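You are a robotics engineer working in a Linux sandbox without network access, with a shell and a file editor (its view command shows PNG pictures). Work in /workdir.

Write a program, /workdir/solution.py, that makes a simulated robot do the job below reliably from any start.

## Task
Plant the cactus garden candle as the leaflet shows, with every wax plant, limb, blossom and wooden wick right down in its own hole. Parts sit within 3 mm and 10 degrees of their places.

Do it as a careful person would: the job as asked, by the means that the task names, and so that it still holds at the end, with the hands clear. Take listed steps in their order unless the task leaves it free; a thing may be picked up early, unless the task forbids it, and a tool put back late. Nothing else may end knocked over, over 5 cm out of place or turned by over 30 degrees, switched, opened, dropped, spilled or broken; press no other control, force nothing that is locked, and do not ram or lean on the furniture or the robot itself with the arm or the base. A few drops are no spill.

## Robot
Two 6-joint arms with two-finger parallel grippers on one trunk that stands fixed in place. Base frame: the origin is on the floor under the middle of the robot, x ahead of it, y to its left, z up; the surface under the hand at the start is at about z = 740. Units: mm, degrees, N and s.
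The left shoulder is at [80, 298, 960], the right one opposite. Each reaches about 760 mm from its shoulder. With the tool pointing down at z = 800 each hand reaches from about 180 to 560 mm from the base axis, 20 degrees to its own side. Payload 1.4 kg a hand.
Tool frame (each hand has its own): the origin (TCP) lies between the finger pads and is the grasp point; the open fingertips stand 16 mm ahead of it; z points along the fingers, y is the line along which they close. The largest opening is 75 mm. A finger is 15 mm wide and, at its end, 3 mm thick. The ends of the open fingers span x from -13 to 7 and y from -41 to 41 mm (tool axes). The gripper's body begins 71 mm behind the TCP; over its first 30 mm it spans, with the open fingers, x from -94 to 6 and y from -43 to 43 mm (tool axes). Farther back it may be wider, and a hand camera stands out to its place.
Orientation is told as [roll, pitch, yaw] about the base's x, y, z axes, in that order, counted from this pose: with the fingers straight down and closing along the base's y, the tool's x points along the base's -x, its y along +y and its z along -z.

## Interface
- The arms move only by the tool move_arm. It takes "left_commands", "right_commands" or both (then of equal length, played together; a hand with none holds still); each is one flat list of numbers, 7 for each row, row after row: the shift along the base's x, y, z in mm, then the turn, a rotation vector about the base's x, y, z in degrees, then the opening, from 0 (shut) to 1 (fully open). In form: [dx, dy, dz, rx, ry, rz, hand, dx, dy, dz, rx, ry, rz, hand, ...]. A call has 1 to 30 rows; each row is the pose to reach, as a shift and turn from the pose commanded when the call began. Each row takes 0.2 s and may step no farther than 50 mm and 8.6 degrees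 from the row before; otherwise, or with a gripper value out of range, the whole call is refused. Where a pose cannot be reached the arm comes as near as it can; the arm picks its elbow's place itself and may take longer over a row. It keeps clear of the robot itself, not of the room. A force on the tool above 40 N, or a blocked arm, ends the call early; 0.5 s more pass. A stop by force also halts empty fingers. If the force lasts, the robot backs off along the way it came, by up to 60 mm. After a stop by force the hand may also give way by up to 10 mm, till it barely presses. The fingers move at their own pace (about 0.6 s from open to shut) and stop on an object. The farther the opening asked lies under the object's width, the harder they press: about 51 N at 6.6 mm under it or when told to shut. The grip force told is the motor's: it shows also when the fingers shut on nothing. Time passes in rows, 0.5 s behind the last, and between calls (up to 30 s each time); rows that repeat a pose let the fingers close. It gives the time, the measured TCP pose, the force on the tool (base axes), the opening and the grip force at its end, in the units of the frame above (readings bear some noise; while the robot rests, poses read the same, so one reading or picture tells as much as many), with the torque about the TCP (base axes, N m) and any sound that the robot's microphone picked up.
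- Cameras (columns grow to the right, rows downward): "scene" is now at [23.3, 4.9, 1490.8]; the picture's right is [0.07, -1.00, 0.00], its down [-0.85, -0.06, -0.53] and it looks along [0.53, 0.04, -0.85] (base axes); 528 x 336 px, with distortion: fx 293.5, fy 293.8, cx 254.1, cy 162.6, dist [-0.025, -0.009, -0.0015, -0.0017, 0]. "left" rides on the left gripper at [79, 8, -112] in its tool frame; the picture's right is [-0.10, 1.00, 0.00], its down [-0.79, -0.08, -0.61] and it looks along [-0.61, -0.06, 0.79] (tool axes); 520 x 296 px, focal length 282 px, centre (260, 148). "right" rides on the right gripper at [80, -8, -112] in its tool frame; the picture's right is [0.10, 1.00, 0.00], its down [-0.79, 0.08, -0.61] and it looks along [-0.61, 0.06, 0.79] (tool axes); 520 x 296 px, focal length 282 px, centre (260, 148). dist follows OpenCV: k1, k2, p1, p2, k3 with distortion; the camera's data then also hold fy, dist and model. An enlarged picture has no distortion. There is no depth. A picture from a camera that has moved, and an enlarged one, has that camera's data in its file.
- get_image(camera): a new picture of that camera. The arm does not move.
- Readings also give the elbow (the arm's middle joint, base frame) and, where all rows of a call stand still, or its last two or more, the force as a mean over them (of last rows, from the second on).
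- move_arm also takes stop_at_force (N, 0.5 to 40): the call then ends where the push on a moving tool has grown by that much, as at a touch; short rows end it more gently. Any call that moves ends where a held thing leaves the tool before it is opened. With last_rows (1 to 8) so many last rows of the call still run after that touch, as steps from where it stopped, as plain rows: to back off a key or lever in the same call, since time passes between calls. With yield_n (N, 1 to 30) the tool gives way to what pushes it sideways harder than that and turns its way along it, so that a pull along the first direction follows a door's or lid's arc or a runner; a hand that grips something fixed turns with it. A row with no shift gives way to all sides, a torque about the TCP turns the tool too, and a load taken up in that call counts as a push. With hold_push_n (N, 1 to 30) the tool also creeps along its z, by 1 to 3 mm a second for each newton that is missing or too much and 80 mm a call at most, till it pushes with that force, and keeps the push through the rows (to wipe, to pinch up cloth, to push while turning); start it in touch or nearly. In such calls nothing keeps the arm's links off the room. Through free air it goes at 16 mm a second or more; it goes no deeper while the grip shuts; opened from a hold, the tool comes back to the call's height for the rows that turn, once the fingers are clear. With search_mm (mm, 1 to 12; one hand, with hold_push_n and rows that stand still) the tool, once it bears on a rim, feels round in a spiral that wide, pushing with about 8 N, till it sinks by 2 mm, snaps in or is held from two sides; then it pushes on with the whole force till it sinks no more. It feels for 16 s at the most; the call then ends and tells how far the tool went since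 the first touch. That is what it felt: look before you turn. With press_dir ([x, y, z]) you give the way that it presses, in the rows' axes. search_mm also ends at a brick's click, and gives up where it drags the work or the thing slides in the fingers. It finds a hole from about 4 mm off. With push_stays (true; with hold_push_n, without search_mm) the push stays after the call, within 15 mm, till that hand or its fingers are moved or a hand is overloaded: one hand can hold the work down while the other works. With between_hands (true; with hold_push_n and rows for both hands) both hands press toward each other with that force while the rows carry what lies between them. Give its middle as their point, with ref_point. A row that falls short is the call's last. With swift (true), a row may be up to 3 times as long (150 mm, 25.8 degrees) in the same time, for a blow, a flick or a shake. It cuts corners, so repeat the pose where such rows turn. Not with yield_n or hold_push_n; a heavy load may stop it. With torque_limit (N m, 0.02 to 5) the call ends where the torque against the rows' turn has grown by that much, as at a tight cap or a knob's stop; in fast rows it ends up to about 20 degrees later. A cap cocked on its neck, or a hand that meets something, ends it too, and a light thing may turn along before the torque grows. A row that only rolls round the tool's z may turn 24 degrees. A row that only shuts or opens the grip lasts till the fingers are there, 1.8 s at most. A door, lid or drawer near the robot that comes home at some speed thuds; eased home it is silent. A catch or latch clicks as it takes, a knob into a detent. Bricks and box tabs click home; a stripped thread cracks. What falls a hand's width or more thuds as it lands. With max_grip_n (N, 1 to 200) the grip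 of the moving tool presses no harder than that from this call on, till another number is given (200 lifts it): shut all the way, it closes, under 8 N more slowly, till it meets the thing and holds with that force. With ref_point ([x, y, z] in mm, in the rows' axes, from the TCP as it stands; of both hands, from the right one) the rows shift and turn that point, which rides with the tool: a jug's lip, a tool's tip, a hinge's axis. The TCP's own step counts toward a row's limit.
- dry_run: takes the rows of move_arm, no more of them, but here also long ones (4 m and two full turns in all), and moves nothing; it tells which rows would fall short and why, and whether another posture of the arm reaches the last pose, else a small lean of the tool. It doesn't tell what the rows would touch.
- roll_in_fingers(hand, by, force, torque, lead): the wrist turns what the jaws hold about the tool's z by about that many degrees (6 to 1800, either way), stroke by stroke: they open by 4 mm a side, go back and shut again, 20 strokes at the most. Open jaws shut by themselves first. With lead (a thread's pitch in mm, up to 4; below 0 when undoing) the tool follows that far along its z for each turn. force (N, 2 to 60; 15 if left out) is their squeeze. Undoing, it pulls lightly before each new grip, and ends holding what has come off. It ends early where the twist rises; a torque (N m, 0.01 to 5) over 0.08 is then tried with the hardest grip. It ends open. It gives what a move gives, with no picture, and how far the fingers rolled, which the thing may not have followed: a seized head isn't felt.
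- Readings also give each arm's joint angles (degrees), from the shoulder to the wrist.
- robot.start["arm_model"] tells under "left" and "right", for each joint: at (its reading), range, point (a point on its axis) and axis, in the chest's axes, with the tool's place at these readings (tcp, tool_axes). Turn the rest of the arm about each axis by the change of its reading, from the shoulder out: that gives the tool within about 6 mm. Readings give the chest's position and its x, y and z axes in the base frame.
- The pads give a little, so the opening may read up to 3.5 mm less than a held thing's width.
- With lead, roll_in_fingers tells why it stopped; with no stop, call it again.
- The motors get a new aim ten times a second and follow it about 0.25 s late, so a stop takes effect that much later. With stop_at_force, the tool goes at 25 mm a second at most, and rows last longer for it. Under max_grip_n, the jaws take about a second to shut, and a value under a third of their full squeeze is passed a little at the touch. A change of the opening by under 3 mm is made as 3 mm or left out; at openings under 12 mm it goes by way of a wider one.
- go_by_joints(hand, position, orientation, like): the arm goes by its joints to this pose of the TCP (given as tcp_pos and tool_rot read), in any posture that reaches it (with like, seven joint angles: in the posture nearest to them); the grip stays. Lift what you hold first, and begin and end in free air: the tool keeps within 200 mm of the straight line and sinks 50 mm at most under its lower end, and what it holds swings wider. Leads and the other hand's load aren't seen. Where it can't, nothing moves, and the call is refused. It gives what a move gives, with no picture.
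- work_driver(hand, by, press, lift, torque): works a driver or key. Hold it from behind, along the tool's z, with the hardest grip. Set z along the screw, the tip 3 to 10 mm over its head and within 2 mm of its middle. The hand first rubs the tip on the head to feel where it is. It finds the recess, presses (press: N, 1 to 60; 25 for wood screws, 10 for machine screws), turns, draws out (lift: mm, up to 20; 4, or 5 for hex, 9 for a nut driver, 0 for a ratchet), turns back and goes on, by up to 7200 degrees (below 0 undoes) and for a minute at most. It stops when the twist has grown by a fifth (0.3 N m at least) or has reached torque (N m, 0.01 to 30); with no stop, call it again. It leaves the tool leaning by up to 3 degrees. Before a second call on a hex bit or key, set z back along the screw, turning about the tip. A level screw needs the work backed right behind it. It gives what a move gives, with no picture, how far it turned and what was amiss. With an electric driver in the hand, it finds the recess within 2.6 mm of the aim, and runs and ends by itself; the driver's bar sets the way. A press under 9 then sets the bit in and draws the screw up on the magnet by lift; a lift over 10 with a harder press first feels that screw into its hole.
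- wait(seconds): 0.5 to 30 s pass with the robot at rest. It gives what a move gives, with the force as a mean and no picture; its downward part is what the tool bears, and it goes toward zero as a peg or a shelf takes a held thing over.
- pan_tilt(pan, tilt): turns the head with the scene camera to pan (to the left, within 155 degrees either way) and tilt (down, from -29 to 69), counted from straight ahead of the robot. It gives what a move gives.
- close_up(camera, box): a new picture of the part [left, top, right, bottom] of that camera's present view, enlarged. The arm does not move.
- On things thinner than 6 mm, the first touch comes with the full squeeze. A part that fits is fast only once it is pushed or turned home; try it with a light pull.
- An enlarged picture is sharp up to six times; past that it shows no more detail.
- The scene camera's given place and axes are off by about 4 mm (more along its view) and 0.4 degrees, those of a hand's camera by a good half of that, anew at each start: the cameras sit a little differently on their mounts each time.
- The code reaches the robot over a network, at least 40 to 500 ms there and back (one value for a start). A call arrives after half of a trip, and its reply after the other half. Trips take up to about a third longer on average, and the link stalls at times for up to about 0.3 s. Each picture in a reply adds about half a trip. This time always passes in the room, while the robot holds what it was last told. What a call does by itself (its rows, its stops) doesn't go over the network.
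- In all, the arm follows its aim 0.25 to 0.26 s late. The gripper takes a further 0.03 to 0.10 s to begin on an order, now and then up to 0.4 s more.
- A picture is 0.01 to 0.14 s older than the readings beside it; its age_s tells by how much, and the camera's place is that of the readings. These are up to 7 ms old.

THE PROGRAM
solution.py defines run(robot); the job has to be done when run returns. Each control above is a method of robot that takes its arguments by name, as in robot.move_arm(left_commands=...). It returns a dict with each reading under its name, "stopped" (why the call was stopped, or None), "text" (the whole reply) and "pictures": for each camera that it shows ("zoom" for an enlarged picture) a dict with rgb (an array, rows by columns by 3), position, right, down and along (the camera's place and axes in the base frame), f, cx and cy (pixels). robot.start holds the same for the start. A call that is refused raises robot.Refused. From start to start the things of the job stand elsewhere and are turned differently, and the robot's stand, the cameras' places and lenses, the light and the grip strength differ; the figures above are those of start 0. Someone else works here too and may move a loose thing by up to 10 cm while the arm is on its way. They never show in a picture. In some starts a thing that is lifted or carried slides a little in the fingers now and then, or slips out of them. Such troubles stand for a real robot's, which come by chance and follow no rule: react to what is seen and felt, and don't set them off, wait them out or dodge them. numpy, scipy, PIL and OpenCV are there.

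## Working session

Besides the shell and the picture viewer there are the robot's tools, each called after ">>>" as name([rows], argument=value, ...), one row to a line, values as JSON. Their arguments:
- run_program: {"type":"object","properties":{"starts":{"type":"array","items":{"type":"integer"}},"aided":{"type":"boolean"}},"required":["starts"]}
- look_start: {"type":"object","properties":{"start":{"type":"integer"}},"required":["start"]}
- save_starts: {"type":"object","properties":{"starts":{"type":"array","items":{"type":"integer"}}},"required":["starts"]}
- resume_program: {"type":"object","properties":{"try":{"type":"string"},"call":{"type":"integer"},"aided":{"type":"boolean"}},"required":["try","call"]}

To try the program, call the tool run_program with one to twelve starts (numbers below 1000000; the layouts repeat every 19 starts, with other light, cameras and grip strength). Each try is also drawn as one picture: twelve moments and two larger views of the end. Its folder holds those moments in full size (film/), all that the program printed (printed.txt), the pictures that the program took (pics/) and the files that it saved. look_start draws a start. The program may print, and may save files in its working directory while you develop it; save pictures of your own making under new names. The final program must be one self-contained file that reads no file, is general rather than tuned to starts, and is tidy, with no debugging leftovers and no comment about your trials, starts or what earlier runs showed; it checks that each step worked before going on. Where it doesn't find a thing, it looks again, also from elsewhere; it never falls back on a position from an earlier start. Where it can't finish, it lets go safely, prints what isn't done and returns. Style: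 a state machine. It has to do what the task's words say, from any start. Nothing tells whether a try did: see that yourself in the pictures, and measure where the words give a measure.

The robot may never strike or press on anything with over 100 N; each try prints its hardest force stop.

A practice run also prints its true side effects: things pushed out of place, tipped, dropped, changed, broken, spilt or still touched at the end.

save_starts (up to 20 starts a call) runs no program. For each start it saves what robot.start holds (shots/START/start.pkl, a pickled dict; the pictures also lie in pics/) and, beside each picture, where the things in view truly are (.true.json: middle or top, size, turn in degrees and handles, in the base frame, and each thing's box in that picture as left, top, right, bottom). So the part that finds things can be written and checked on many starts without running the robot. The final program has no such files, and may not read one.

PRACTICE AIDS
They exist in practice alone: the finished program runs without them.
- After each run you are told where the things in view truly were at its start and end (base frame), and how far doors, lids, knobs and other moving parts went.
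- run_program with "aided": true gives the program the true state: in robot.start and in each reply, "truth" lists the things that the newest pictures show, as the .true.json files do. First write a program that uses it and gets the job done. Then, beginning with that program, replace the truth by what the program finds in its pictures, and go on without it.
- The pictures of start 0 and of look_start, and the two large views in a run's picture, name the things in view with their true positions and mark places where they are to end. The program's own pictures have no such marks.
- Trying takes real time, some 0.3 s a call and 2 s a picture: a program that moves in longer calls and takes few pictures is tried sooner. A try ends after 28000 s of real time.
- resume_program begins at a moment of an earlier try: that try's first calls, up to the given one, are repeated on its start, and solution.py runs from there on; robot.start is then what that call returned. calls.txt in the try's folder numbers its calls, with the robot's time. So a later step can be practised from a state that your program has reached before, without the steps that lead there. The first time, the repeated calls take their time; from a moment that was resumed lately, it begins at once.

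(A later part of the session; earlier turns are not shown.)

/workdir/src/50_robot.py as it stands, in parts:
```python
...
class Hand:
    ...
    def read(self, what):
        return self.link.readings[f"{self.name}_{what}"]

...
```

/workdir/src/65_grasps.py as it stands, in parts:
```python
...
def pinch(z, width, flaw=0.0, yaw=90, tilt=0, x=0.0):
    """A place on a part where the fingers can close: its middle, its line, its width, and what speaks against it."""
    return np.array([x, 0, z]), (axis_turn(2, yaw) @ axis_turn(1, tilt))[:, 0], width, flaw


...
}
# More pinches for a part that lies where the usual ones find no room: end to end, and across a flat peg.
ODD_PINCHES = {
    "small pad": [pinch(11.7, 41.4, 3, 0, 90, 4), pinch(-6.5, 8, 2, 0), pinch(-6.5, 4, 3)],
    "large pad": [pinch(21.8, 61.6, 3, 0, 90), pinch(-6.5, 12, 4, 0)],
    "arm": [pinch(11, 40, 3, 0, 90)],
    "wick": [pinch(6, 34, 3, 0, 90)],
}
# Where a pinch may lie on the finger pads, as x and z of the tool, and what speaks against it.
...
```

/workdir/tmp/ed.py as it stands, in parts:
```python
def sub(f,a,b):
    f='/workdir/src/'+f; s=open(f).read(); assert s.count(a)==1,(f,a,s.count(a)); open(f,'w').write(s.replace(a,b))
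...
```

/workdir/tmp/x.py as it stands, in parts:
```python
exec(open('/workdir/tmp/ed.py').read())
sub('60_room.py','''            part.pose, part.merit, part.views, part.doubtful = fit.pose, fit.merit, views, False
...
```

```bash
cd /workdir; cat > tmp/ed1.py <<'EOF'
exec(open('/workdir/tmp/ed.py').read())
sub('65_grasps.py','''    "small pad": [pinch(11.7, 41.4, 3, 0, 90, 4), pinch(-6.5, 8, 2, 0), pinch(-6.5, 4, 3)],
    "large pad": [pinch(21.8, 61.6, 3, 0, 90), pinch(-6.5, 12, 4, 0)],
    "arm": [pinch(11, 40, 3, 0, 90)],
    "wick": [pinch(6, 34, 3, 0, 90)],
''','''    "small pad": [pinch(11.7, 41.4, 7, 0, 90, 4), pinch(-6.5, 8, 6, 0), pinch(-6.5, 4, 7)],
    "large pad": [pinch(21.8, 61.6, 6, 0, 90), pinch(-6.5, 12, 7, 0)],
    "arm": [pinch(11, 40, 7, 0, 90)],
    "wick": [pinch(6, 34, 12, 0, 90)],
''')
sub('65_grasps.py',"# More pinches for a part that lies where the usual ones find no room: end to end, and across a flat peg.","# Less sure pinches for a part that lies where the usual ones find no room: end to end, and across a flat peg.")
EOF
python tmp/ed1.py; for s in 2 4 5 8 10; do echo == $s; grep -E "DROPPED|TROUBLE|planted|Not done|STATE|ODD" runs/067_start$s/trace.txt | grep -v "have not closed" | cut -c1-120 | head -0; cat runs/067_start$s/printed.txt | grep -v "not closed" | cut -c1-130 | head -30; done; cat src/dev4.py | head -130
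```

```text
== 2
brown wick pick the left arm did not get through: stopped in row 1 (left hand): the held thing left the to @ 478
brown wick hand_over the left arm did not get through: stopped in row 1 (right hand): the held thing left the t @ 2321
planted 3 missing ['brown wick'] real 2958 cpu 416 mem 513
== 4
brown wick pick the left arm did not get through: out of reach @ 437
brown wick pick it is not seen before the fingers @ 456
brown wick pick the left arm did not get through: stopped in row 4 (left hand): the held thing left the to @ 813
brown wick pick the left arm did not get through: stopped in row 4 (left hand): the held thing left the to @ 863
brown wick hand_over the right arm did not get through: stopped in row 11 (right hand): the held thing left the @ 954
brown wick insert it has not gone into its hole @ 1041
brown wick insert it has not gone into its hole @ 1063
planted 1 missing ['brown wick', 'lime small pad', 'lime small pad'] real 1493 cpu 222 mem 414
== 5
brown wick pick it is not seen before the fingers @ 554
brown wick insert it has not gone into its hole @ 662
brown wick insert it has not gone into its hole @ 689
brown wick insert it has not gone into its hole @ 716
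lime small pad line_up the lime large pad is not seen @ 994
lime small pad release it is not seen to sit in its hole @ 1040
lime small pad line_up the lime large pad is not seen @ 1372
lime small pad line_up the lime large pad is not seen @ 1382
planted 2 missing ['lime small pad', 'lime small pad'] real 1771 cpu 233 mem 443
== 8
brown wick pick it is not seen before the fingers @ 415
brown wick hand_over the left arm did not get through: stopped in row 10 (left hand): the held thing left the t @ 485
lime small pad pick the left arm did not get through: stopped in row 6 (left hand): the held thing left the to @ 1383
lime small pad pick the left arm did not get through: stopped in row 1 (left hand): the held thing left the to @ 1424
lime small pad pick the right arm did not get through: stopped in row 1 (right hand): the held thing left the  @ 1564
planted 3 missing ['lime small pad'] real 1823 cpu 300 mem 497
== 10
lime large pad pick the left arm did not get through: stopped in row 8 (left hand): the held thing left the to @ 345
brown wick pick the right arm did not get through: stopped in row 3 (right hand): the held thing left the  @ 569
brown wick pick the right arm did not get through: stopped in row 3 (right hand): the held thing left the  @ 679
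brown wick pick it is not seen before the fingers @ 725
brown wick pick the left arm did not get through: stopped in row 1 (left hand): the held thing left the to @ 889
brown wick pick it is not seen before the fingers @ 909
brown wick pick it is not seen before the fingers @ 968
planted 2 missing ['brown wick', 'lime small pad'] real 1650 cpu 247 mem 500


# ---- dev harness: logging of states, fits and creeps; checkpoints for resume
import copy
_identify=Room.identify
def identify(self,colour,X,radius,*a):
    before=set(self.missing()); ok=_identify(self,colour,X,radius,*a); new=before-set(self.missing())
    note('   identify',colour,X.round(),[(str(p),p.pose[:3,3].round(1),p.pose[:3,2].round(2),round(p.merit,2)) for p in new]); return ok
Room.identify=identify
TRACE=open('trace.txt','w'); CALLS=[0]; FITS=[]; T0=time.time()
def note(*a):
    print(*a,file=TRACE,flush=True)
_call=Link.call
def call(self,name,**k):
    CALLS[0]+=1; r=_call(self,name,**k)
    if 'truth' in r: self.truth=r['truth']
    if name=='move_arm' and 'out of reach' in r['text']: note('   !!',[l for l in r['text'].split('\n') if 'out of reach' in l])
    if name=='move_arm' and (r['stopped'] or 'sound' in r['text'] or 'thud' in r['text'] or 'click' in r['text']): note('   !!',r['stopped'],[l for l in r['text'].split('\n') if 'sound' in l or 'thud' in l or 'click' in l])
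    return r
Link.call=call
def rel(A,B):
    D=inverse(A)@B; return '%s %s'%(D[:3,3].round(1),np.degrees(rotvec(D[:3,:3])).round(1))
_fit_part=fit_part; LAST=[None]
def fit_part(*a,**k):
    LAST.append(_fit_part(*a,**k)); del LAST[:-2]; return LAST[-1]
_refit=Room.refit
def refit(self,part,views,*a,**k):
    before=part.pose; packed=[pack(v) for v in views]; others=[(p.kind,p.colour,p.pose) for p in self.parts]; sl=[v.slack for v in views]
    for d in packed: d['hand']=d['hand'].name if d['hand'] else None
    del LAST[:]; ok=_refit(self,part,views,*a,**k); far=len(LAST)>1 and LAST[1].merit>LAST[0].merit+0.04; f=LAST[int(far)] if LAST else None
    if not views: note('   refit NO VIEWS'); return ok
    D=f.pose@inverse(before)
    note('   refit#%d %s %s agree %.2f clash %.2f spill %.2f moved'%(len(FITS),part,str(ok)+' FAR'*int(far),f.agree,f.clash,f.spill),(f.pose[:3,3]-before[:3,3]).round(1),np.degrees(rotvec(D[:3,:3])).round(1),
         ' '.join('%s(%.1f)%s'%(v.hand.name[0] if v.hand else 's',s,m.round(1)) for v,s,m in zip(views,sl,f.shifts)))
    FITS.append(1); os.makedirs('fits',exist_ok=True)
    for d in packed: d['rgb']=cv2.imencode('.png',d['rgb'])[1]
    pickle.dump(dict(views=packed,part=self.parts.index(part),before=before,after=f.pose,shifts=f.shifts,parts=others,args=a,kw=k,leaflet=self.leaflet[0][1],ok=ok),open('fits/%03d.pkl'%(len(FITS)-1),'wb'))
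    return ok
Room.refit=refit
def wrap(cls,name):
    f=getattr(cls,name)
    def g(self,*a,**k):
        r=f(self,*a,**k); note('   ',self.name[0],name,r.round(1) if r is not None else a[0],'gap',self.read('finger_gap') if name=='grip' else '','F',self.read('wrist_force')); return r
    setattr(cls,name,g)
wrap(Hand,'creep')
_press=Hand.press
def press(self,T,at,force,sway=0):
    _press(self,T,at,force,sway); note('    press',force,sway,'part at',(self.part.pose[:3,3]-at).round(1) if self.part else '','F',self.read('wrist_force'))
Hand.press=press
_anchor=Hand.anchor
def anchor(self):
    d=apart(forward(self.name,self.aim),self.link.tools[self.name])[0]; _anchor(self); note('    anchor',self.name,'%.1f'%d)
Hand.anchor=anchor
KLOG=[]
_send=Hand.send
def send(self,rows,**k):
    _send(self,rows,**k); KLOG.append((self.name,self.aim,self.joints(),self.read('wrist_force'),self.read('torque'))); pickle.dump(KLOG,open('k.pkl','wb'))
Hand.send=send
_grip=Hand.grip
def grip(self,o,**k):
    _grip(self,o,**k)
    if o==0: note('    closed',self.name,self.read('finger_gap'),self.read('gripper_force'))
Hand.grip=grip
def light(v):
    w=View.__new__(View); w.f,w.centre,w.pose,w.given,w.size,w.cast,w.slack=v.f,v.centre,v.pose,v.given,v.size,v.cast,v.slack; return w.__dict__
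def heavy(d):
    w=View.__new__(View); w.__dict__.update(d); return w
def calstate(c): return dict(errors=c.errors,doubt=c.doubt,sightings=[(r,light(v),X,s) for r,v,X,s in c.sightings])
def setcal(c,d): c.errors,c.doubt,c.sightings=d['errors'],d['doubt'],[(r,heavy(v),X,s) for r,v,X,s in d['sightings']]
def checkpoint(job,name):
    r=job.room; idx=lambda p: None if p is None else r.parts.index(p)
    S=state(r); S.update(calls=CALLS[0],name=name,free=r.link.free,readings={k:v for k,v in r.link.readings.items() if k not in('pictures','truth')},tools=r.link.tools,
        headcal=calstate(r.head.calibration),wide=light(r.head.wide),goals=[(idx(g.part),g.failures) for g in job.goals],goal=job.goals.index(job.goal) if job.goal else None,part=idx(job.part),
        flags={k:getattr(job,k) for k in('ready','inspected','plans','misses')},doubt=[p.doubtful for p in r.parts],grasp=job.grasp,way=job.way and dict(job.way.__dict__,hand=job.way.hand and job.way.hand.name),
        more={h.name:dict(cal=calstate(h.calibration),part=idx(h.part),**{k:getattr(h,k) for k in('opening','hold','width','cast','lag','side','play')}) for h in r.hands})
    os.makedirs('cp',exist_ok=True); pickle.dump(S,open('cp/%d.pkl'%CALLS[0],'wb'))
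def restore(robot,path):
    S=pickle.load(open(path,'rb')); robot_start=robot.start
    class Shim:
        Refused=robot.Refused; start=pickle.load(open(glob.glob('/workdir/shots/*/start.pkl')[0],'rb'))
    job=Job(Shim()); r=job.room; r.link.robot=robot; r.link.readings=S['readings']; r.link.tools=S['tools']; r.link.base=S['base']; r.link.free=S['free']; r.wary=False
    r.leaflet=[(LEAFLET[0],S['leaflet'])]; setcal(r.head.calibration,S['headcal']); r.head.wide=heavy(S['wide']); CALLS[0]=S['calls']
    P=lambda k: None if k is None else r.parts[k]
    for p,(T,m) in zip(r.parts,S['parts']): p.pose,p.merit=T,m
    for h in r.hands:
        d=S['hands'][h.name]; h.mount,h.given_mount,h.aim=d['mount'],d['given'],d['aim']; m=dict(S['more'][h.name]); setcal(h.calibration,m.pop('cal')); h.part=P(m.pop('part')); h.__dict__.update(m)
    for g,(k,f) in zip(job.goals,S['goals']): g.part,g.failures=P(k),f
    job.goal=None if S['goal'] is None else job.goals[S['goal']]; job.part=P(S['part']); job.grasp=S.get('grasp',S['way'] and S['way']['grasp'])
    if S['way']: job.way=Way(**dict(S['way'],hand=next((h for h in r.hands if h.name==S['way']['hand']),None)))
    job.ready=True; job.__dict__.update(S.get('flags',{}))
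    r.sockets=[(g.name,g.poses()[0][0]) for g in job.goals if g.carrier and g.ready()]
    for p,d in zip(r.parts,S.get('doubt',[])): p.doubtful=d
    return job,S['name']
def lean(T): return np.degrees(np.arccos(-T[2,2]))
def drive(job,name,stop=lambda job,name:False):
    state=getattr(job,name); t0=time.process_time()
    while state and not stop(job,state.__name__):
        name=state.__name__
        if name in('choose','line_up','hand_over','take_stock','inspect','set_down'): checkpoint(job,name)
        w=job.way; extra=''
        if name=='pick': extra='%s %s cost %.1f lean %.0f w %.0f at %s tilt %.0f'%(job.part,w.hand.name,w.cost,lean(job.part.pose@w.grasp),w.width,job.part.pose[:3,3].round(0),np.degrees(np.arccos(job.part.pose[2,2].clip(-1,1))))
        if name=='line_up': extra='cost %.1f lean %.0f to %s'%(w.cost,lean(w.target@w.grasp),w.target[:3,3].round(0))
        if name=='hand_over': extra='cost %.1f w %.0f'%(w.cost,w.next_width)
        note('%s @%d t%.0f cpu%.0f'%(name,CALLS[0],job.room.link.readings['t'],time.process_time()-t0),extra)
        try: state=state()
        except Exception as trouble:
            if not isinstance(trouble,(Trouble,job.room.link.robot.Refused)):
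                import traceback; note(traceback.format_exc()); print('BUG',traceback.format_exc()[-400:]); job.troubles+=3
            note('   TROUBLE',trouble); print(job.part,name,str(trouble)[:90],'@',CALLS[0]); state=job.recover; job.troubles+=1 if job.ready else 15
    print('planted',sum(g.part is not None for g in job.goals),'missing',[g.name for g in job.goals if not g.part],'real %.0f cpu %.0f mem %d'%(time.time()-T0,time.process_time()-t0,__import__('resource').getrusage(0).ru_maxrss/1000))
_print=print
def print(*a,**k):
    if 'file' in k or not str(a[0]).endswith(': planted'): _print(*a,**k)
def run(robot):
    path=open('/workdir/tmp/resume.txt').read().strip() if robot.start['t']>1 else None
    job,name=restore(robot,path) if path else (Job(robot),'get_ready')
    drive(job,name,STOP)
_lay=lay_holes
def lay_holes(*a):
    r=_lay(*a); note('   holes %.1f shift %.1f'%(r[0],np.linalg.norm(apply(r[1],ROUND_STANDS)-ROUND_STANDS,axis=1).max())); return r
_withdraw=Hand.withdraw
def withdraw(self,terrain):
    z=self.tool()[2,3]; ok=_withdraw(self,terrain); note('    withdraw',ok,'%.0f'%(self.tool()[2,3]-z)); return ok
Hand.withdraw=withdraw
```

```bash
cd /workdir; cat tmp/t.py; python tmp/t.py 067_start5 600 1060 | cut -c1-210 | head -120
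```

```text
import sys,re
run,a,b=sys.argv[1],int(sys.argv[2]),int(sys.argv[3]); on=False
for l in open(f'runs/{run}/trace.txt'):
    m=re.match(r'\w+ @(\d+)',l)
    if m: on=a<=int(m[1])<=b
    if on:
        l=re.sub(r' (gap  )?F \[.*','',l.rstrip()); l=re.sub(r'np.float64|array','',l); l=re.sub(r'\s+',' ',l); l=re.sub(r' cpu\d+','',l)
        l=l.replace('agree ','a').replace('clash ','c').replace('spill ','s').replace('[ ','[').replace(' ]',']').replace('part at ','')
        print(("\n" if m else " |")+l[:150],end='')

choose @601 t883 | ODD brown wick 36.90013706481023 34.0
pick @601 t883 brown wick left cost 36.9 lean 0 w 34 at [-190. -56. 750.] tilt 90 | l creep [-0.1 -0.9 2.2] | refit#16 brown wick True a0.68 c0.00 s0.00 moved [0.1 -0.2 -0.1] [0.2 -0.3 -0.2] l(2.0)[-0.4 -0.8] r
check_hold @615 t921 | closed left 33.2 16.9 | refit#17 brown wick True FAR a0.57 c0.00 s0.00 moved [-2.5 2.7 -3.2] [2.8 -0.6 -6.4] l(1.0)[0.2 -0.3] s(1.0)[0.2 0.2]
plan_on @618 t921
hand_over @618 t921 cost 20.6 w 2 | r creep [0.2 0.2 0.2] | refit#18 brown wick True a0.53 c0.00 s0.00 moved [-0. 0.1 -0.1] [-0.8 0.3 0.] l(0.4)[-0. -0.1] r(0.4)[0. -0.1] s(1.0)[-0.4 0.1] | r creep [-0.1 -0.9 0
check_hold @633 t956 | closed right 0.7 59.0 | refit#19 brown wick True a0.30 c0.00 s0.00 moved [0.2 -1.2 0.9] [-0.6 -0.8 -1.2] l(0.4)[-0.1 -0.1] r(0.4)[0. 0.]
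plan_on @637 t956
line_up @637 t956 cost 8.5 lean 32 to [-150. -275. 763.] | r creep [1. -0.3 0.2] | refit#20 brown wick True a0.27 c0.00 s0.00 moved [-2.8 -3.1 -3.7] [-2.6 1.2 -0.1] l(0.6)[-0.7 -0.6] r(0.4)[-0.2 0.2] l(0.6)[-0.
insert @650 t977 | r creep [0.5 1.6 1.6] | r creep [0.2 0.3 0.1] | press 0.8 2.5 [-0.7 1.5 8.2] | press 0.8 4 [-2.1 0.5 7.7] | press 1.5 0 [-2. 0.4 6.9] | press 1.5 0 [-1.8 -0.4 7.] | press 1.5 2 [-2.5 -0.3 7.1
recover @662 t1025
check_hold @663 t1026 | closed right 0.7 59.1 | refit#21 brown wick True a0.23 c0.00 s0.00 moved [0.6 0.8 0.2] [0.6 -0.3 0.1] l(0.6)[0.2 0.2] r(0.4)[-0. 0.]
plan_on @666 t1026
line_up @666 t1026 cost 5.4 lean 30 to [-150. -275. 763.] | r creep [0.6 0.8 1.7] | refit#22 brown wick True a0.11 c0.00 s0.00 moved [0.3 0.3 0.6] [1.2 0.5 0.1] l(0.6)[-0.3 -0.4] r(0.4)[0. -0.] s(0.4)[-0.1 -0.3
insert @677 t1037 | r creep [-0.2 -0. -0.8] | press 0.8 2.5 [-1. 1.5 8.6] | press 0.8 4 [-1. 0. 8.4] | press 1.0 5.5 [-0.5 -1.4 8.6] | press 1.5 0 [-1.1 -0.8 8.2] | press 1.5 0 [-1.1 -0.7 8.2] | press 1.5 2 [-1
recover @689 t1087
check_hold @690 t1089 | closed right 0.7 58.8 | refit#23 brown wick True a0.09 c0.00 s0.00 moved [1. -0.2 1.2] [-0.9 -0.5 -0.] l(0.6)[0.4 0.3] r(0.4)[-0. 0.]
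plan_on @693 t1089
line_up @693 t1089 cost 6.7 lean 30 to [-150. -275. 763.] | r creep [0.8 1.5 1.3] | refit#24 brown wick True a0.11 c0.00 s0.03 moved [-1.2 -0.9 -1.6] [-0.9 1. -0.] l(0.6)[-0. -0.1] r(0.4)[-0.1 0.] s(1.0)[-0.9 -
insert @705 t1100 | r creep [1.2 -0.4 1.3] | r creep [-0.1 0.8 -1.2] | press 0.8 2.5 [-1.3 0.4 7.4] | press 1.5 0 [-1.3 0.5 7.] | press 1.5 0 [-1.3 0.4 6.9] | press 1.5 2 [-1.4 -0.8 7.] | press 2.5 3 [-1.9 -1. 
recover @716 t1140
check_hold @717 t1141 | closed right 0.7 59.0 | refit#25 brown wick True a0.22 c0.00 s0.00 moved [0.2 0.1 0.3] [0.2 -0.2 0.1] l(0.6)[-0.1 0.1] r(0.4)[-0. 0.]
plan_on @720 t1141
line_up @720 t1141 cost 7.4 lean 29 to [-150. -275. 763.] | r creep [0.7 1.3 1.3] | refit#26 brown wick True a0.11 c0.00 s0.01 moved [0.3 0.6 0.5] [0.9 0.2 0.] l(0.6)[-0.3 -0.5] r(0.4)[0. 0.] s(0.4)[-0.1 -0.3] 
insert @732 t1153 | r creep [0.7 -0.5 0.5] | r creep [0.4 -0. 0.9] | press 0.8 2.5 [-1.5 1.1 8.2] | press 0.8 4 [-0.7 0.1 8.2] | press 1.0 5.5 [-1.9 -0.9 8.1] | press 1.5 0 [-1.9 -1. 7.7] | press 1.5 0 [-1.9 -1
release @749 t1198 | refit#29 brown wick True a0.71 c0.07 s0.00 moved [-0.8 -0.6 0.8] [0.2 -0.2 -0.1] l(0.6)[-3.6 -1.7] r(0.4)[-0.7 0.2]
take_stock @754 t1204 | holes 11.0 shift 0.4
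choose @763 t1216
pick @763 t1216 brown wick left cost 3.6 lean 38 w 2 at [-150. -275. 763.] tilt 0 | l creep [-0.2 1.9 -0.7] | refit#30 brown wick True a0.56 c0.00 s0.03 moved [0.5 0.3 0.] [0.1 -0.5 -0.1] l(0.4)[0. 0.] s(1.0)[-
check_hold @775 t1246 | closed left 0.7 58.7 | refit#31 brown wick True a0.34 c0.00 s0.00 moved [-0.3 0.4 -0.2] [0.5 0.3 -0.1] l(0.4)[-0.1 -0.] s(1.0)[-0.1 -0.2]
plan_on @778 t1246
line_up @778 t1246 cost 0.5 lean 38 to [2. 55. 783.] | l creep [1.7 -0. 4.2] | refit#32 brown wick True a0.39 c0.00 s0.03 moved [-4.7 0.9 -0.9] [2.1 -0. -0.1] l(2.0)[4.8 0.4] r(0.4)[1. -0.9] s(0.4)[0.8 -0.9] r(
insert @792 t1267 | l creep [-0.7 -0.3 -1.6] | press 0.8 2.5 [-0.1 0.4 11.8] | press 0.8 4 [0.3 0.8 11.6] | press 1.0 5.5 [2.5 1.2 7.5] | press 1.5 0 [2.4 1. 3.7] | press 1.5 0 [2. 0.9 2.5] | press 1.5 2 [2.4 0
release @805 t1306 | refit#34 brown wick True a0.89 c0.01 s0.00 moved [1.6 0.1 1.1] [0.3 2.1 -0.1] l(1.0)[1.5 -0.2] r(0.4)[-0.5 -0.6] s(1.0)[0.7 -3.]
take_stock @811 t1312 | holes 11.0 shift 0.4
choose @819 t1327
pick @819 t1327 lime small pad left cost 6.9 lean 0 w 10 at [-55. 200. 763.] tilt 0 | l creep [1.8 0.8 2.7] | refit#35 lime small pad True a0.58 c0.00 s0.00 moved [-0.2 0.1 -0.] [0.3 -0.1 0.2] l(2.0)[-1. -0.6] 
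check_hold @831 t1355 | closed left 9.4 17.7 | refit#36 lime small pad True a0.21 c0.00 s0.00 moved [-0.1 0.1 0.1] [-0.4 -0.2 -0.1] l(1.0)[-0.1 -0.1]
plan_on @834 t1355 | DROPPED lime small pad [-66. 58. 818.]
take_stock @838 t1368 | holes 11.0 shift 0.4 | identify lime [-92. 60. 761.] [('lime small pad', ([-82.7, 72.7, 753.5]), ([-0.44, -0.9 , 0.04]), (0.94))]
choose @861 t1387 | ODD lime small pad 17.37157476318007 8.0
pick @861 t1387 lime small pad left cost 17.4 lean 16 w 8 at [-83. 73. 753.] tilt 88 | l creep [0.8 -0.1 0.4] | refit#37 lime small pad True a0.72 c0.00 s0.00 moved [2.4 -0.4 0.5] [1. -0.2 0.3] l(0.4)[-0.1 0.2]
recover @876 t1427
take_stock @877 t1429 | holes 11.0 shift 0.4 | identify lime [-86. 60. 754.] [('lime small pad', ([-82.6, 72.6, 753.5]), ([-0.42, -0.91, 0.03]), (0.93))]
choose @892 t1446 | ODD lime small pad 19.224441659735486 8.0
pick @892 t1446 lime small pad right cost 19.2 lean 36 w 8 at [-83. 73. 753.] tilt 88 | r creep [-0.7 0.4 -1.4] | refit#38 lime small pad True a0.77 c0.00 s0.00 moved [-1.7 1.1 1.] [1. -0.7 0.4] l(0.5)[-0.2 1.4
check_hold @906 t1483 | closed right 7.0 38.7 | refit#39 lime small pad True a0.41 c0.00 s0.00 moved [-0.7 -0.2 0.1] [-0.8 -0.5 -0.5] l(0.4)[-0. -0.5] r(0.4)[0. 0.3] s(1.0)[0.5 -1.]
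plan_on @911 t1483 | DROPPED lime small pad [-30. -32. 818.]
take_stock @915 t1494 | holes 11.0 shift 0.4 | identify lime [-35. -25. 795.] [('lime small pad', ([-21.5, -30.4, 787.]), ([-0.99, 0.12, 0.03]), (0.48))]
choose @949 t1533 | ODD lime small pad 18.505261213608502 8.0
pick @949 t1533 lime small pad left cost 18.5 lean 21 w 8 at [-21. -30. 787.] tilt 88 | l creep [-1.4 -0.4 -0.2] | refit#40 lime small pad True a0.65 c0.00 s0.00 moved [1.9 0.2 0.1] [0.4 0.6 0.9] l(2.0)[1.5 2.7
check_hold @962 t1568 | closed left 6.6 43.4 | refit#41 lime small pad True a0.50 c0.00 s0.00 moved [1.5 -0.8 -0.1] [0. -4.2 1.6] l(1.0)[-1. 0.2] s(1.0)[-0.8 -0.5]
plan_on @965 t1568
hand_over @965 t1568 cost 8.1 w 10 | r creep [0.2 -0.3 -0.7] | refit#42 lime small pad True a0.57 c0.00 s0.01 moved [-0.2 0.1 -0.1] [2.4 3.7 -1.4] l(2.0)[0.4 -1.] r(2.0)[0.6 -0.7] s(1.0)[0.2 0.] | r creep [0.6 
check_hold @980 t1597 | closed right 9.4 17.1 | refit#43 lime small pad True a0.43 c0.00 s0.00 moved [0.8 0.5 0.5] [-1. -0.8 1.5] l(0.4)[0. -0.] r(1.0)[-0.1 -0.3]
plan_on @984 t1597
line_up @984 t1597 cost 1.9 lean 74 to [30. -82. 836.] | r creep [1.3 0.3 1.5] | refit#44 lime large pad False a0.16 c0.09 s0.07 moved [0.5 0.4 0.5] [-2.7 2.1 3.] l(0.4)[1.2 0.4] r(2.0)[-7. -0.8] | TROUBLE the 
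recover @994 t1618
check_hold @995 t1622 | closed right 9.1 16.4 | refit#45 lime small pad True a0.49 c0.00 s0.00 moved [-0.3 -3.2 -0.2] [-2.3 -1.2 0.8] l(0.4)[-0.2 0.1] r(2.0)[-0.6 0.2]
plan_on @997 t1622
line_up @997 t1622 cost 2.1 lean 76 to [30. -82. 836.] | r creep [1.6 0.9 2.7] | refit#46 lime large pad True a0.42 c0.12 s0.01 moved [0.8 0.6 0.] [-1.6 2.1 2.] l(0.4)[1.3 -0.2] r(2.0)[-8.1 0.2] s(1.0)[0.1 -7.7
insert @1014 t1642 | r creep [1.7 0.8 2.6] | r creep [1.8 -0.8 1.6] | r creep [-1.3 1.2 -0.7] | press 1.5 0 [0.1 -1. 3.5] | press 1.5 0 [1.1 -0.7 0.6] | press 0.5 0 [0.7 -0.5 0.8] | refit#49 lime small pad True
release @1025 t1660 | refit#50 lime small pad True a0.42 c0.02 s0.00 moved [0.3 -0.3 -3.3] [3.2 -0.7 -1.] l(0.3)[0.4 0.1] r(1.0)[-2.4 1.8] s(1.0)[3.7 -1.7] | refit#51 lime small pad True a0.49 c0.01 s0.02 moved
recover @1040 t1674
take_stock @1041 t1678 | holes 11.0 shift 0.4 | identify lime [32. -79. 849.] [] | identify lime [111. -77. 761.] [] | identify lime [56. -124. 795.] [] | identify lime [70. 72. 761.] [] | identify lime [51. -4
```

```bash
cd /workdir; cat src/50_robot.py
```

```text
# ---------------------------------------------------------------- the robot
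FRICTION = np.array([0.15, 0.4, 0.3, 0.25, 0.25, 0.2])
# The joints' stiffness in N mm for each square degree.
STIFFNESS = np.array([80, 80, 80, 20, 10, 10]) * 1000 * np.radians(1) ** 2
FULL_OPENING, STANDOFF, LIFT = 75.0, 38.0, 32.0
# The squeeze in newtons of one hand, and of each of two hands on the same small part, whose petals bear the sum.
GRIP_FORCE, SHARED_GRIP_FORCE = 20.0, 11.0
LEVERS = np.array([11, 11, 8, 5, 3.5, 2.5])


class Trouble(Exception):
    """A step did not go as planned."""


class Link:
    """The line to the robot. It keeps the latest readings and the board's place."""

    def __init__(self, robot):
        self.robot, self.readings = robot, dict(robot.start)
        self.tools = {hand: read_pose(self.readings, hand) for hand in SIDE}
        self.base = np.eye(4)
        self.free = np.ones(len(MARKS), bool)

    def call(self, name, **arguments):
        reply = getattr(self.robot, name)(**arguments)
        self.readings.update(reply)
        self.tools.update({hand: read_pose(reply, hand) for hand in SIDE if hand + "_tcp_pos" in reply})
        return reply

    def enlarge(self, camera, wide, middle, zoom):
        half = wide.size / 2 / np.clip(zoom, 1, 6)
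        middle = np.clip(middle, half, wide.size - half)
        box = [float(v) for v in (*(middle - half), *(middle + half))]
        picture = self.call("close_up", camera=camera, box=box)["pictures"]["zoom"]
        return View(picture, wide.pose @ inverse(wide.given) @ given_pose(picture), wide.cast)


class Head:
    """The scene camera."""

    def __init__(self, link):
        self.link = link
        self.calibration = Calibration(self.cameras, [8, 8, 6, 0.8, 0.8, 0.8], [0.2, 0.2, 0.2, 0.01, 0.01, 0.01])
        self.wide = None

    def cameras(self, given, errors):
        T = self.link.base @ given
        return frame(twist(errors)[..., :3, :3] @ T[:3, :3], T[:3, 3] + errors[..., :3])

    def turn(self, pan, tilt):
        self.link.call("pan_tilt", pan=pan, tilt=tilt)
        picture = self.link.call("get_image", camera="scene")["pictures"]["scene"]
        self.wide = View(picture, given_pose(picture))

    def look(self, X, zoom, learn=False):
        self.wide.pose = self.cameras(self.wide.given, self.calibration.errors)
        view = self.link.enlarge("scene", self.wide, self.wide.project(X), zoom)
        if learn:
            self.calibration.learn(view.given, view, self.link.free)
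            view.pose = self.cameras(view.given, self.calibration.errors)
        return view


def tool_of_camera(R, mount, ray, X, distance):
    """Tool frames of the turns R whose camera has X on a ray of its own."""
    return frame(R, X - R @ (mount[:3, 3] + distance * mount[:3, :3] @ ray))


def fall_risk(X):
    """Grows with the height of places, and as they near the table's front edge."""
    return (-170 - X[..., 0]).clip(0) + 0.3 * (X[..., 2] - 880).clip(0)


def in_sight(camera, X, share):
    """Whether a place lies within a share of the field of a hand's camera."""
    Y = apply(inverse(camera), X)
    return (np.abs(Y[:2]) < share * Y[2] * np.array([0.92, 0.52])).all()


class Hand:
    """An arm with its gripper and camera. Frames are true ones, joints are as read."""

    def __init__(self, link, name):
        self.link, self.name, self.other = link, name, None
        self.aim, self.opening, self.force = self.joints(), FULL_OPENING, GRIP_FORCE
        self.part, self.hold, self.width = None, None, 0.0
        self.wide, self.cast, self.slack = None, 0j, 2.0
        self.lag, self.side, self.play = np.zeros(6), np.ones(6), np.zeros(18)
        self.mount = self.given_mount = inverse(link.tools[name]) @ given_pose(link.readings["pictures"][name])
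        self.root = frame(p=[60, 300 * SIDE[name], 960])
        self.calibration = Calibration(self.cameras,
                                       [2, 2, 2, 2.5, 2.5, 3, 8, 8, 4, 0.7, 1.2, 1] + [0.3] * 6,
                                       [0.12, 0.08, 0.1, 0.18, 0.18, 0.12] + [0] * 12)

    def read(self, what):
        return self.link.readings[f"{self.name}_{what}"]

    def joints(self):
        return backward(self.name, self.link.tools[self.name])[0]

    def trailing(self):
        """How far the tool lies from its aim."""
        return apart(forward(self.name, self.aim), self.link.tools[self.name])[0]

    def base(self, errors):
        return self.link.base @ self.root @ twist(errors[..., 6:12]) @ inverse(self.root)

    def errors(self):
        """The arm's lasting errors, and those that the last pictures showed in its present posture."""
        return self.calibration.errors + self.play

    def frames(self, q, errors=None):
        errors = self.errors() if errors is None else errors
        return self.base(errors) @ np.array(links(self.name, q + errors[..., :6]))

    def cameras(self, q, errors=None):
        errors = self.errors() if errors is None else errors
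        return self.frames(q, errors)[-1] @ twist(errors[..., 12:]) @ self.mount

    def tool(self):
        return self.frames(self.joints())[-1]

    def pinch(self):
        """The frame about which a held part can turn in the fingers."""
        return self.tool() @ frame(p=[0, 0, 8])

    def body(self):
        frames = self.frames(self.joints())
        return list(zip(LINKS, frames)) + gripper(self.name, frames[-1], self.read("finger_gap"))

    def carry(self):
        """Keeps the pose of a held part up with the tool."""
        if self.part:
            self.part.pose = self.tool() @ self.hold

    def slipped(self):
        """Whether the fingers have shut farther than their grasp allows."""
        return self.read("finger_gap") < 0.6 * self.width - 2

    def mend(self, shift, slack):
        """Takes in that the tool truly lies by a shift from where it was thought to be, within a slack."""
        self.play[6:9] += shift @ self.link.base[:3, :3]
        self.slack = min(self.slack, slack)
        self.wide.pose = shifted(self.wide.pose, shift)
        self.carry()

    def in_view(self):
        """The solids of the gripper that its own camera can see."""
        return gripper(self.name, self.tool(), self.read("finger_gap"))[:7]

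    def solve(self, T):
        """Joints for true tool frames, and the degrees that they keep from their ends, both as read and in truth."""
        errors = self.errors()
        q, margin = backward(self.name, inverse(self.base(errors)) @ T)
        q, true_margin = q - errors[:6], backward(self.name, inverse(self.link.base) @ T)[1]
        return q, np.min([margin, true_margin + 3, np.minimum(q - LOW, HIGH - q).min(-1)], axis=0)

    def room(self, q, terrain, least=0, opening=None, body=None):
        """The tiers of margin that rows of joints keep from the terrain, the arm itself, and a body.

        Left to itself, it takes the gripper as it is, with its load, and the other arm for the body.
        """
        frames, (points, needs) = self.frames(q), gripper_points(self.name, self.opening if opening is None else opening)
        if opening is None and self.part:
            cloud = PART_CLOUDS[self.part.kind]
            points, needs = np.vstack([points, apply(self.hold, cloud.points)]), np.r_[needs, cloud.needs]
        if body is None:
            body = self.other.body() + (self.other.part.body() if self.other.part not in (None, self.part) else [])
        X, needs = apply(frames[-1], points), np.maximum(needs, np.reshape(least, (-1, 1))) + np.zeros((len(q), 1), int)
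        tiers = terrain.room(X, needs)
        clear = tiers > 0
        frames, X, needs = frames[:, clear], X[clear], needs[clear]
        upper, *lower = [apply(T, cloud.points) for T, cloud in zip(frames, LINK_CLOUDS)]
        lower = np.concatenate(lower, axis=1)
        itself = np.minimum(room_from(apply(inverse(frames[0]), X), 5, [(LINKS[0], np.eye(4))]),
                            room_from(X, 5, [(SHOULDER, self.link.base @ self.root)]))
        itself[(np.abs(upper[..., 1]) > WALLS).any(1)] = 0
        tiers[clear] = np.min([tiers[clear], 2 * itself, terrain.room(lower, np.array(5)), room_from(X, needs, body),
                               room_from(np.concatenate([upper, lower], axis=1), 5, body)], axis=0)
        return tiers

    def aloof(self, q):
        """Whether rows of joints leave the other arm room to work."""
        *frames, tools = self.frames(q)
        X = [apply(T, cloud.points) for T, cloud in zip(frames, LINK_CLOUDS)]
        X.append(apply(tools, gripper_points(self.name, self.opening)[0]))
        return room_from(np.concatenate(X, axis=1), 9, self.other.body()) > 0

    def route(self, goal, terrain):
        """A short and clear path of joints to the goal that the robot accepts, or None.

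        It leads through stations: first a few over and behind its ends, then ever more that are strewn about.
        """
        def cost(a, b):
            length = np.linalg.norm((b - a) * LEVERS)
            q = np.linspace(a, b, int(length / 8) + 2)
            places = self.frames(q)[-1][:, :3, 3]
            from_ends = cdist(places, ends[:, :3, 3])
            tiers = self.room(q, terrain, (from_ends.min(1) / 7).astype(int).clip(0, 4))
            if (tiers[from_ends[:, 0] > 20] == 0).any():
                return np.inf
            risks = 0.3 * (835 - places[:, 2]).clip(0) + (0.3 * fall_risk(places) if self.part else 0)
            return 25 + length + (np.array([400, 80, 30, 6, 0])[tiers] + risks).sum()

        if self.room(goal[None], terrain)[0] == 0:
            return None
        ends, chance = self.frames(np.array([self.aim, goal]))[-1], np.random.default_rng(0)
        ways = (25 * UP, 55 * UP, 100 * UP, -40 * ends[:, :3, 2], 30 * UP - 80 * ends[:, :3, 2])
        q, margin = self.solve(np.concatenate([shifted(ends, way) for way in ways]))
        stations, known, refusals = np.vstack([self.aim, goal, q[margin > 2]]), {}, 0
        for count in (0, 150, 500):
            if count:
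                spreads = chance.uniform(5, 50, (count, 1)) * [0.8, 0.6, 0.6, 1, 1, 1]
                q = np.clip(self.aim + chance.random((count, 1)).round(1) * (goal - self.aim)
                            + spreads * chance.normal(size=(count, 6)), LOW + 8, HIGH - 8)
                good = (self.room(q, terrain, 4) > 1) & (self.solve(self.frames(q)[-1])[1] > 2)
                stations = np.vstack([stations, q[good]])
            costs = 25 + cdist(stations * LEVERS, stations * LEVERS)
            far = costs > np.sort(costs, axis=1)[:, :13][:, -1:]
            costs[far & far.T] = np.inf
            for (i, j), value in known.items():
                costs[i, j] = value
            while len(known) < 150 + count and refusals < 8:
                before, path = dijkstra(costs, indices=0, return_predecessors=True)[1], [1]
                while path[0] > 0:
                    path.insert(0, before[path[0]])
                if path[0] < 0:
                    break
                legs = list(zip(path, path[1:]))
                new = [leg for leg in legs if leg not in known]
                if not new and self.accepts(self.rows(stations[path[1:]])):
                    return list(stations[path[1:]])
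                refusals += not new
                leg = (new or [max(legs, key=known.get)])[-1]
                costs[leg] = known[leg] = cost(*stations[list(leg)]) if new else np.inf
        return None

    def commands(self, rows):
        origin, numbers, turn = forward(self.name, self.aim), [], np.zeros(3)
        for T in forward(self.name, np.array(rows)):
            short = np.degrees(rotvec(T[:3, :3] @ origin[:3, :3].T))
            turn = min(short, short - 360 * unit(short + 1e-9), key=lambda v: np.linalg.norm(v - turn))
            numbers += [*(T[:3, 3] - origin[:3, 3]), *turn, self.opening / FULL_OPENING]
        return {self.name + "_commands": [float(v) for v in numbers]}

    def accepts(self, rows):
        try:
            reply = self.link.call("dry_run", **self.commands(rows[::-(len(rows) // 30 + 1)][:30][::-1]))
        except self.link.robot.Refused:
            return False
        return "fall short" not in reply["text"]

    def send(self, rows, **options):
        """Plays rows of joints; raises Trouble if the arm does not get through them."""
        self.wide, self.slack = None, max(self.slack, 1.0)
        for batch in np.split(np.array(rows), range(30, len(rows), 30)):
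            reply = self.link.call("move_arm", **self.commands(batch), **options)
            short = re.search(r"out of reach.*?row (\d+)", reply["text"])
            self.aim = self.joints() if reply["stopped"] else batch[int(short[1]) - 1 if short else -1]
            self.carry()
            if reply["stopped"] or short:
                self.anchor()
                raise Trouble(f"the {self.name} arm did not get through: {reply['stopped'] or 'out of reach'}")

    def anchor(self):
        """Has the robot aim at the pose that it measures, with the elbow bent the usual way."""
        q, like = self.joints(), list(self.read("joint angles"))
        like[3] = max(like[3], float(LOW[2]))
        with suppress(self.link.robot.Refused):
            self.link.call("go_by_joints", hand=self.name, position=self.read("tcp_pos"),
                           orientation=self.read("tool_rot"), like=like)
            self.aim = q

    def rows(self, path, step=44.0):
        """Divides a path of joints into rows that the robot accepts."""
        rows = [self.aim]
        for goal in np.clip(path, LOW, HIGH):
            count = 1
            while True:
                piece = np.linspace(rows[-1], goal, count + 1)
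                frames = forward(self.name, piece)
                if all(d < step and a < 8 for d, a in map(apart, frames, frames[1:])):
                    break
                count += 1 + count // 6
            rows += list(piece[1:])
        return rows[1:]

    def travel(self, path):
        """Follows a path at speed, and eases into its corners and its end."""
        eased = []
        for start, goal in zip([self.aim] + path, path):
            length = max(np.linalg.norm((goal - start) * LEVERS), 1)
            eased += [goal + (start - goal) * rest / length for rest in (24, 7, 0) if rest < length]
        self.lag, self.play, self.slack = np.zeros(6), np.zeros(18), 2.0
        self.send(self.rows(eased))
        if self.trailing() > 6.5:
            self.anchor()
            self.send(self.rows(path[-1:]))

    def reach(self, goal, terrain):
        """Goes to some joints if there is a clear way."""
        path = self.route(goal, terrain) if np.abs(goal - self.aim).max() > 0.5 else []
        if path:
            self.travel(path)
        return path is not None

    def glide(self, shift, step=4.0):
        """Shifts the tool along a straight line, each joint led by as much as its friction holds it back."""
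        start, count = self.joints(), int(np.linalg.norm(shift) / step) + 1
        line, margins = self.solve(shifted(np.array([self.tool()] * (count + 1)), np.linspace(0, shift, count + 1)))
        line = line[np.minimum.accumulate(margins) > 0]
        if len(line) > 1:
            lag = np.where(np.abs(line[-1] - start) > 0.15, np.sign(line[-1] - start) * FRICTION, self.aim - start)
            self.send(self.rows([(self.aim + start + lag) / 2, *(line + lag)]))

    def withdraw(self, terrain):
        """Takes a load out of a cramped place: up, or if that way is not clear, back along the fingers.

        A peg that sticks in its hole is worked loose, since a hard pull would drag the board. It tells whether the load came.
        """
        start, at = self.tool(), self.part.pose[:3, 3]
        self.glide(12 * UP)
        for force in (1, 2, 3, 0):
            if self.tool()[2, 3] > start[2, 3] + 6.5 or self.trailing() < 7:
                break
            self.press(shifted(start, 10 * bool(force) * UP), at, -force, force)
        else:
            return False
        tool = self.tool()
        ways = np.array([(LIFT - 12) * UP, -STANDOFF * tool[:3, 2]])
        self.glide(ways[(self.room(self.solve(shifted(np.array([tool] * 2), ways))[0], terrain) > 0).argmax()])
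        return True

    def creep(self, T, start, fresh=False):
        """Comes to T slowly from the shift `start`, each joint turning one known way, so that its friction repeats.

        It learns from each try, and gives the shift that is left.
        """
        goal, margin = self.solve(T)
        if margin < 0:
            raise Trouble(f"the {self.name} arm does not reach there")
        back = self.solve(shifted(T, start))[0] - goal
        if fresh:
            self.side = np.sign(np.where(np.abs(back) > 0.12, back, self.joints() - goal + 1e-9))
            self.lag = -self.side * FRICTION
        shares = (1, 1, 0.7, 0.5, 0.35, 0.25, 0.17, 0.1, 0.05, 0)
        self.send(self.rows([goal + self.lag + share * (back + 3 * self.side * FRICTION) for share in shares]))
        self.lag += 0.85 * np.clip(goal - self.joints(), -0.5, 0.5)
        return T[:3, 3] - self.tool()[:3, 3]

    def creep_on(self, T):
        """Goes on from a creep to T, as slowly and with the same lead."""
        count = int(apart(T, self.tool())[0] / 1.2) + 2
        self.send(self.rows(np.linspace(self.aim, self.solve(T)[0] + self.lag, count + 1)[1:]))

    def press(self, T, at, force, sway=0.0):
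        """Aims at T and presses down through the place `at`, which circles and turns to and fro by `sway` mm and degrees."""
        share = np.linspace(0, 1, 30 if sway else 5)
        swell, angle = sway * np.sqrt(np.sin(np.pi * share).clip(0)), 2 * np.pi * share
        turns = axis_turn(2, swell * np.sin(2 * angle))
        circle = swell[:, None] * np.c_[np.cos(3 * angle), np.sin(3 * angle), 0 * angle]
        q = self.solve(T)[0]
        levers = (apply(self.frames(q + np.eye(6))[-1] @ inverse(T), at)[:, 2] - at[2])
        rows = self.solve(frame(turns, at + circle - turns @ at) @ T)[0] - force * levers / STIFFNESS
        self.send(self.rows(rows + np.outer((1 - 5 * share).clip(0, 0.75), self.aim - rows[0])))

    def grip(self, opening, force=GRIP_FORCE):
        if (opening, force) != (self.opening, self.force):
            self.opening, self.force = float(opening), force
            self.send([self.aim], max_grip_n=force)

    def look(self):
        """A wide picture. The holes that it shows correct the places of the camera and the tool."""
        for _ in range(4):
            picture, before = self.link.call("get_image", camera=self.name)["pictures"][self.name], self.link.tools[self.name]
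            self.link.tools[self.name] = given_pose(picture) @ inverse(self.given_mount)
            if apart(before, self.link.tools[self.name])[0] < 1:
                break
        q = self.joints()
        self.wide = View(picture, self.cameras(q), self.cast)
        errors, marks = self.calibration.learn(q, self.wide, self.link.free)
        if marks:
            self.play, self.slack = errors - self.calibration.errors, 0.4
        self.wide.pose = self.cameras(q)
        self.carry()

    def zoom(self, X, radius):
        zoom = self.wide.size[1] / 2 / (radius * self.wide.scale(X))
        view = self.link.enlarge(self.name, self.wide, self.wide.project(X), zoom)
        view.hand, view.slack = self, self.slack * max(np.linalg.norm(X - view.eye) / 300, 1)
        return view

    def find_fingers(self, views):
        """Learns where the camera truly sits, from what stays dark in like views before several grounds."""
        tool, gap = self.tool(), self.read("finger_gap")
        view, body = views[-1], gripper(self.name, np.eye(4), gap)
        tips = [Solid(apply(pose, solid.corners)) for solid, pose in (body[0], body[3])]
        near = silhouette(view, [(solid, tool) for solid in tips], 5)
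        rest = silhouette(view, [(solid, tool @ pose) for solid, pose in body[1:3] + body[4:]], 2)
        grey = cv2.GaussianBlur(np.max([view.rgb.max(2) for view in views], axis=0), (0, 0), 0.6)
        dark = grey < cv2.threshold(grey[near], 0, 1, cv2.THRESH_OTSU)[0]
        view.slack = 0.01
        fit = Fit(tips, [Sight(view, dark & near, ~dark, rest)], tool, tool, [3, 3, 3, 0.05, 0.05, 0.05], 4)
        if fit.clash < 0.03:
            self.mount = inverse(fit.pose) @ tool @ self.mount

    def lookouts(self, X, distances):
        """Joints from which the camera faces X, with the camera's frames."""
        heading, lean, roll = np.meshgrid(np.arange(-135, 136, 15), np.arange(-12, 100, 11), (-80, -40, 0, 40, 80))
        R = tool_turn(heading.ravel(), lean.ravel(), roll.ravel())
        tools = np.concatenate([tool_of_camera(R, self.mount, unit(np.array([0, down, 1])), X, distance)
                                for down in (0, -0.3) for distance in distances])
        q, margin = self.solve(tools)
        good = (margin > 10) & (np.abs(q[:, 4]) < 70) & (tools[:, 2, 3] > TABLE + 50)
        return q[good], tools[good] @ self.mount

    def marks_in_view(self, cameras):
        Y = apply(inverse(cameras), MARKS[self.link.free])
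        steep = (cameras[:, None, 2, 3] - MARKS[self.link.free, 2]) > 0.28 * np.linalg.norm(Y, axis=-1)
        return (steep & (np.abs(Y[..., :2]) < Y[..., 2:] * [0.88, 0.5]).all(-1) & (Y[..., 2] < 520)
                & ((Y[..., 1] < -0.1 * Y[..., 2]) | (np.abs(Y[..., 0]) < 0.2 * Y[..., 2]))).sum(1)
```

```bash
cd /workdir; ls runs/066_start133 | head -20; ls runs | grep -v start | tail; for f in runs/066_start133/*.txt; do echo == $f; head -c 600 $f; done
```

```text
calls.txt
cp
film
film.png
fits
k.pkl
pics
printed.txt
solution.py
trace.txt
== runs/066_start133/calls.txt
1 2.2 s move_arm
2 4.6 s move_arm
3 5.9 s pan_tilt
4 6.1 s get_image
5 6.4 s close_up
6 6.7 s close_up
7 7.0 s close_up
8 7.3 s close_up
9 7.6 s close_up
10 8.0 s dry_run
11 12.2 s move_arm
12 12.4 s get_image
13 12.7 s get_image
14 13.1 s get_image
15 13.4 s close_up
16 13.7 s dry_run
17 16.0 s move_arm
18 16.2 s get_image
19 16.5 s close_up
20 16.8 s dry_run
21 18.9 s move_arm
22 19.1 s get_image
23 19.4 s close_up
24 19.7 s dry_run
25 23.2 s move_arm
26 23.4 s get_image
27 23.7 s get_image
28 24.0 s close_up
29 24.3 s dry_run
30 26.4 s move_arm
31 26.6 s get_image
32 26.9 s get_image
33 27.== runs/066_start133/printed.txt
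green arm pick the fingers have not closed on it @ 981
lime small pad pick it sticks @ 1198
lime small pad insert it has not gone into its hole @ 1259
lime large pad pick the right arm did not get through: stopped in row 1 (right hand): the held thing left the  @ 1348
planted 18 missing [] real 3021 cpu 202 mem 449
== runs/066_start133/trace.txt
get_ready @0 t0 cpu0 
   holes 11.0 shift 573.4
take_stock @87 t88 cpu1 
   holes 11.7 shift 0.3
   identify green [-121.  239.  761.] [('green trunk', array([-120.4,  198.2,  761.6]), array([-0.01,  1.  ,  0.  ]), np.float64(0.91))]
   identify green [ 13. 203. 761.] [('green large barrel', array([  3.4, 197. , 757. ]), array([-0.,  0.,  1.]), np.float64(0.86))]
   identify green [-142.  164.  761.] [('green plump rosette', array([-143.9,  161.7,  757.1]), array([-0.,  0.,  1.]), np.float64(1.01))]
   identify green [  16. -312.  761.] [('green arm', array([   8.4, -309.1,  757. ]), array([-0
```

```bash
cd /workdir; cat tmp/e.py; echo ---; cat src/dev3.py | head -20; echo 'def STOP(job,name): return False' > tmp/e0.py; sh build.sh src/dev3.py src/dev4.py tmp/e0.py; python -c "import ast;ast.parse(open('solution.py').read())"; rm -rf tmp/src_ctx16; cp -r src tmp/src_ctx16; df -h . | tail -1; du -sh runs
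```

```text
def STOP(job,name): return job.troubles>14
---


import pickle, os, time
np.set_printoptions(precision=2,suppress=True,linewidth=190)
START=int(os.getcwd().split('start')[-1]) if 'start' in os.getcwd() else -1
CENTRES=[(563,80),(613,-70),(513,80),(613,-20),(513,-70),(563,80),(613,80),(513,30),(563,-20),(513,-20),(613,-20),(613,-20),(513,-120),(563,-20),(613,-20),(563,-120),(563,30),(513,-70),(563,-20)]
C0=np.array([*CENTRES[START%19],0.])
LOG=[]
def pack(v):
    d={k:x for k,x in v.__dict__.items() if k not in('chroma','robot','nearest','plain')}
    if hasattr(v,'robot'): d['robot_poses']=np.array([p for s,p in v.robot])
    return d
def keep(tag,v,**k): LOG.append(dict(tag=tag,v=pack(v) if v is not None else None,**k)); return v
def save(): pickle.dump(LOG,open('log.pkl','wb'))
def tool(p,az=0,lean=0,roll=0): return frame(tool_turn(az,lean,roll),p)
def setup(robot):
    room=Room(robot); t=time.process_time()
    for h in room.hands: h.travel([PARKING[h.name]])
    room.find_board()
    for h in room.hands:
/dev/vda        252G   26G   56G  32% /
24G	runs
```

```bash
cd /workdir; echo 'def STOP(job,name): return job.troubles>30' > tmp/e0.py; sh build.sh src/dev3.py src/dev4.py tmp/e0.py
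```

```text
(no output)
```

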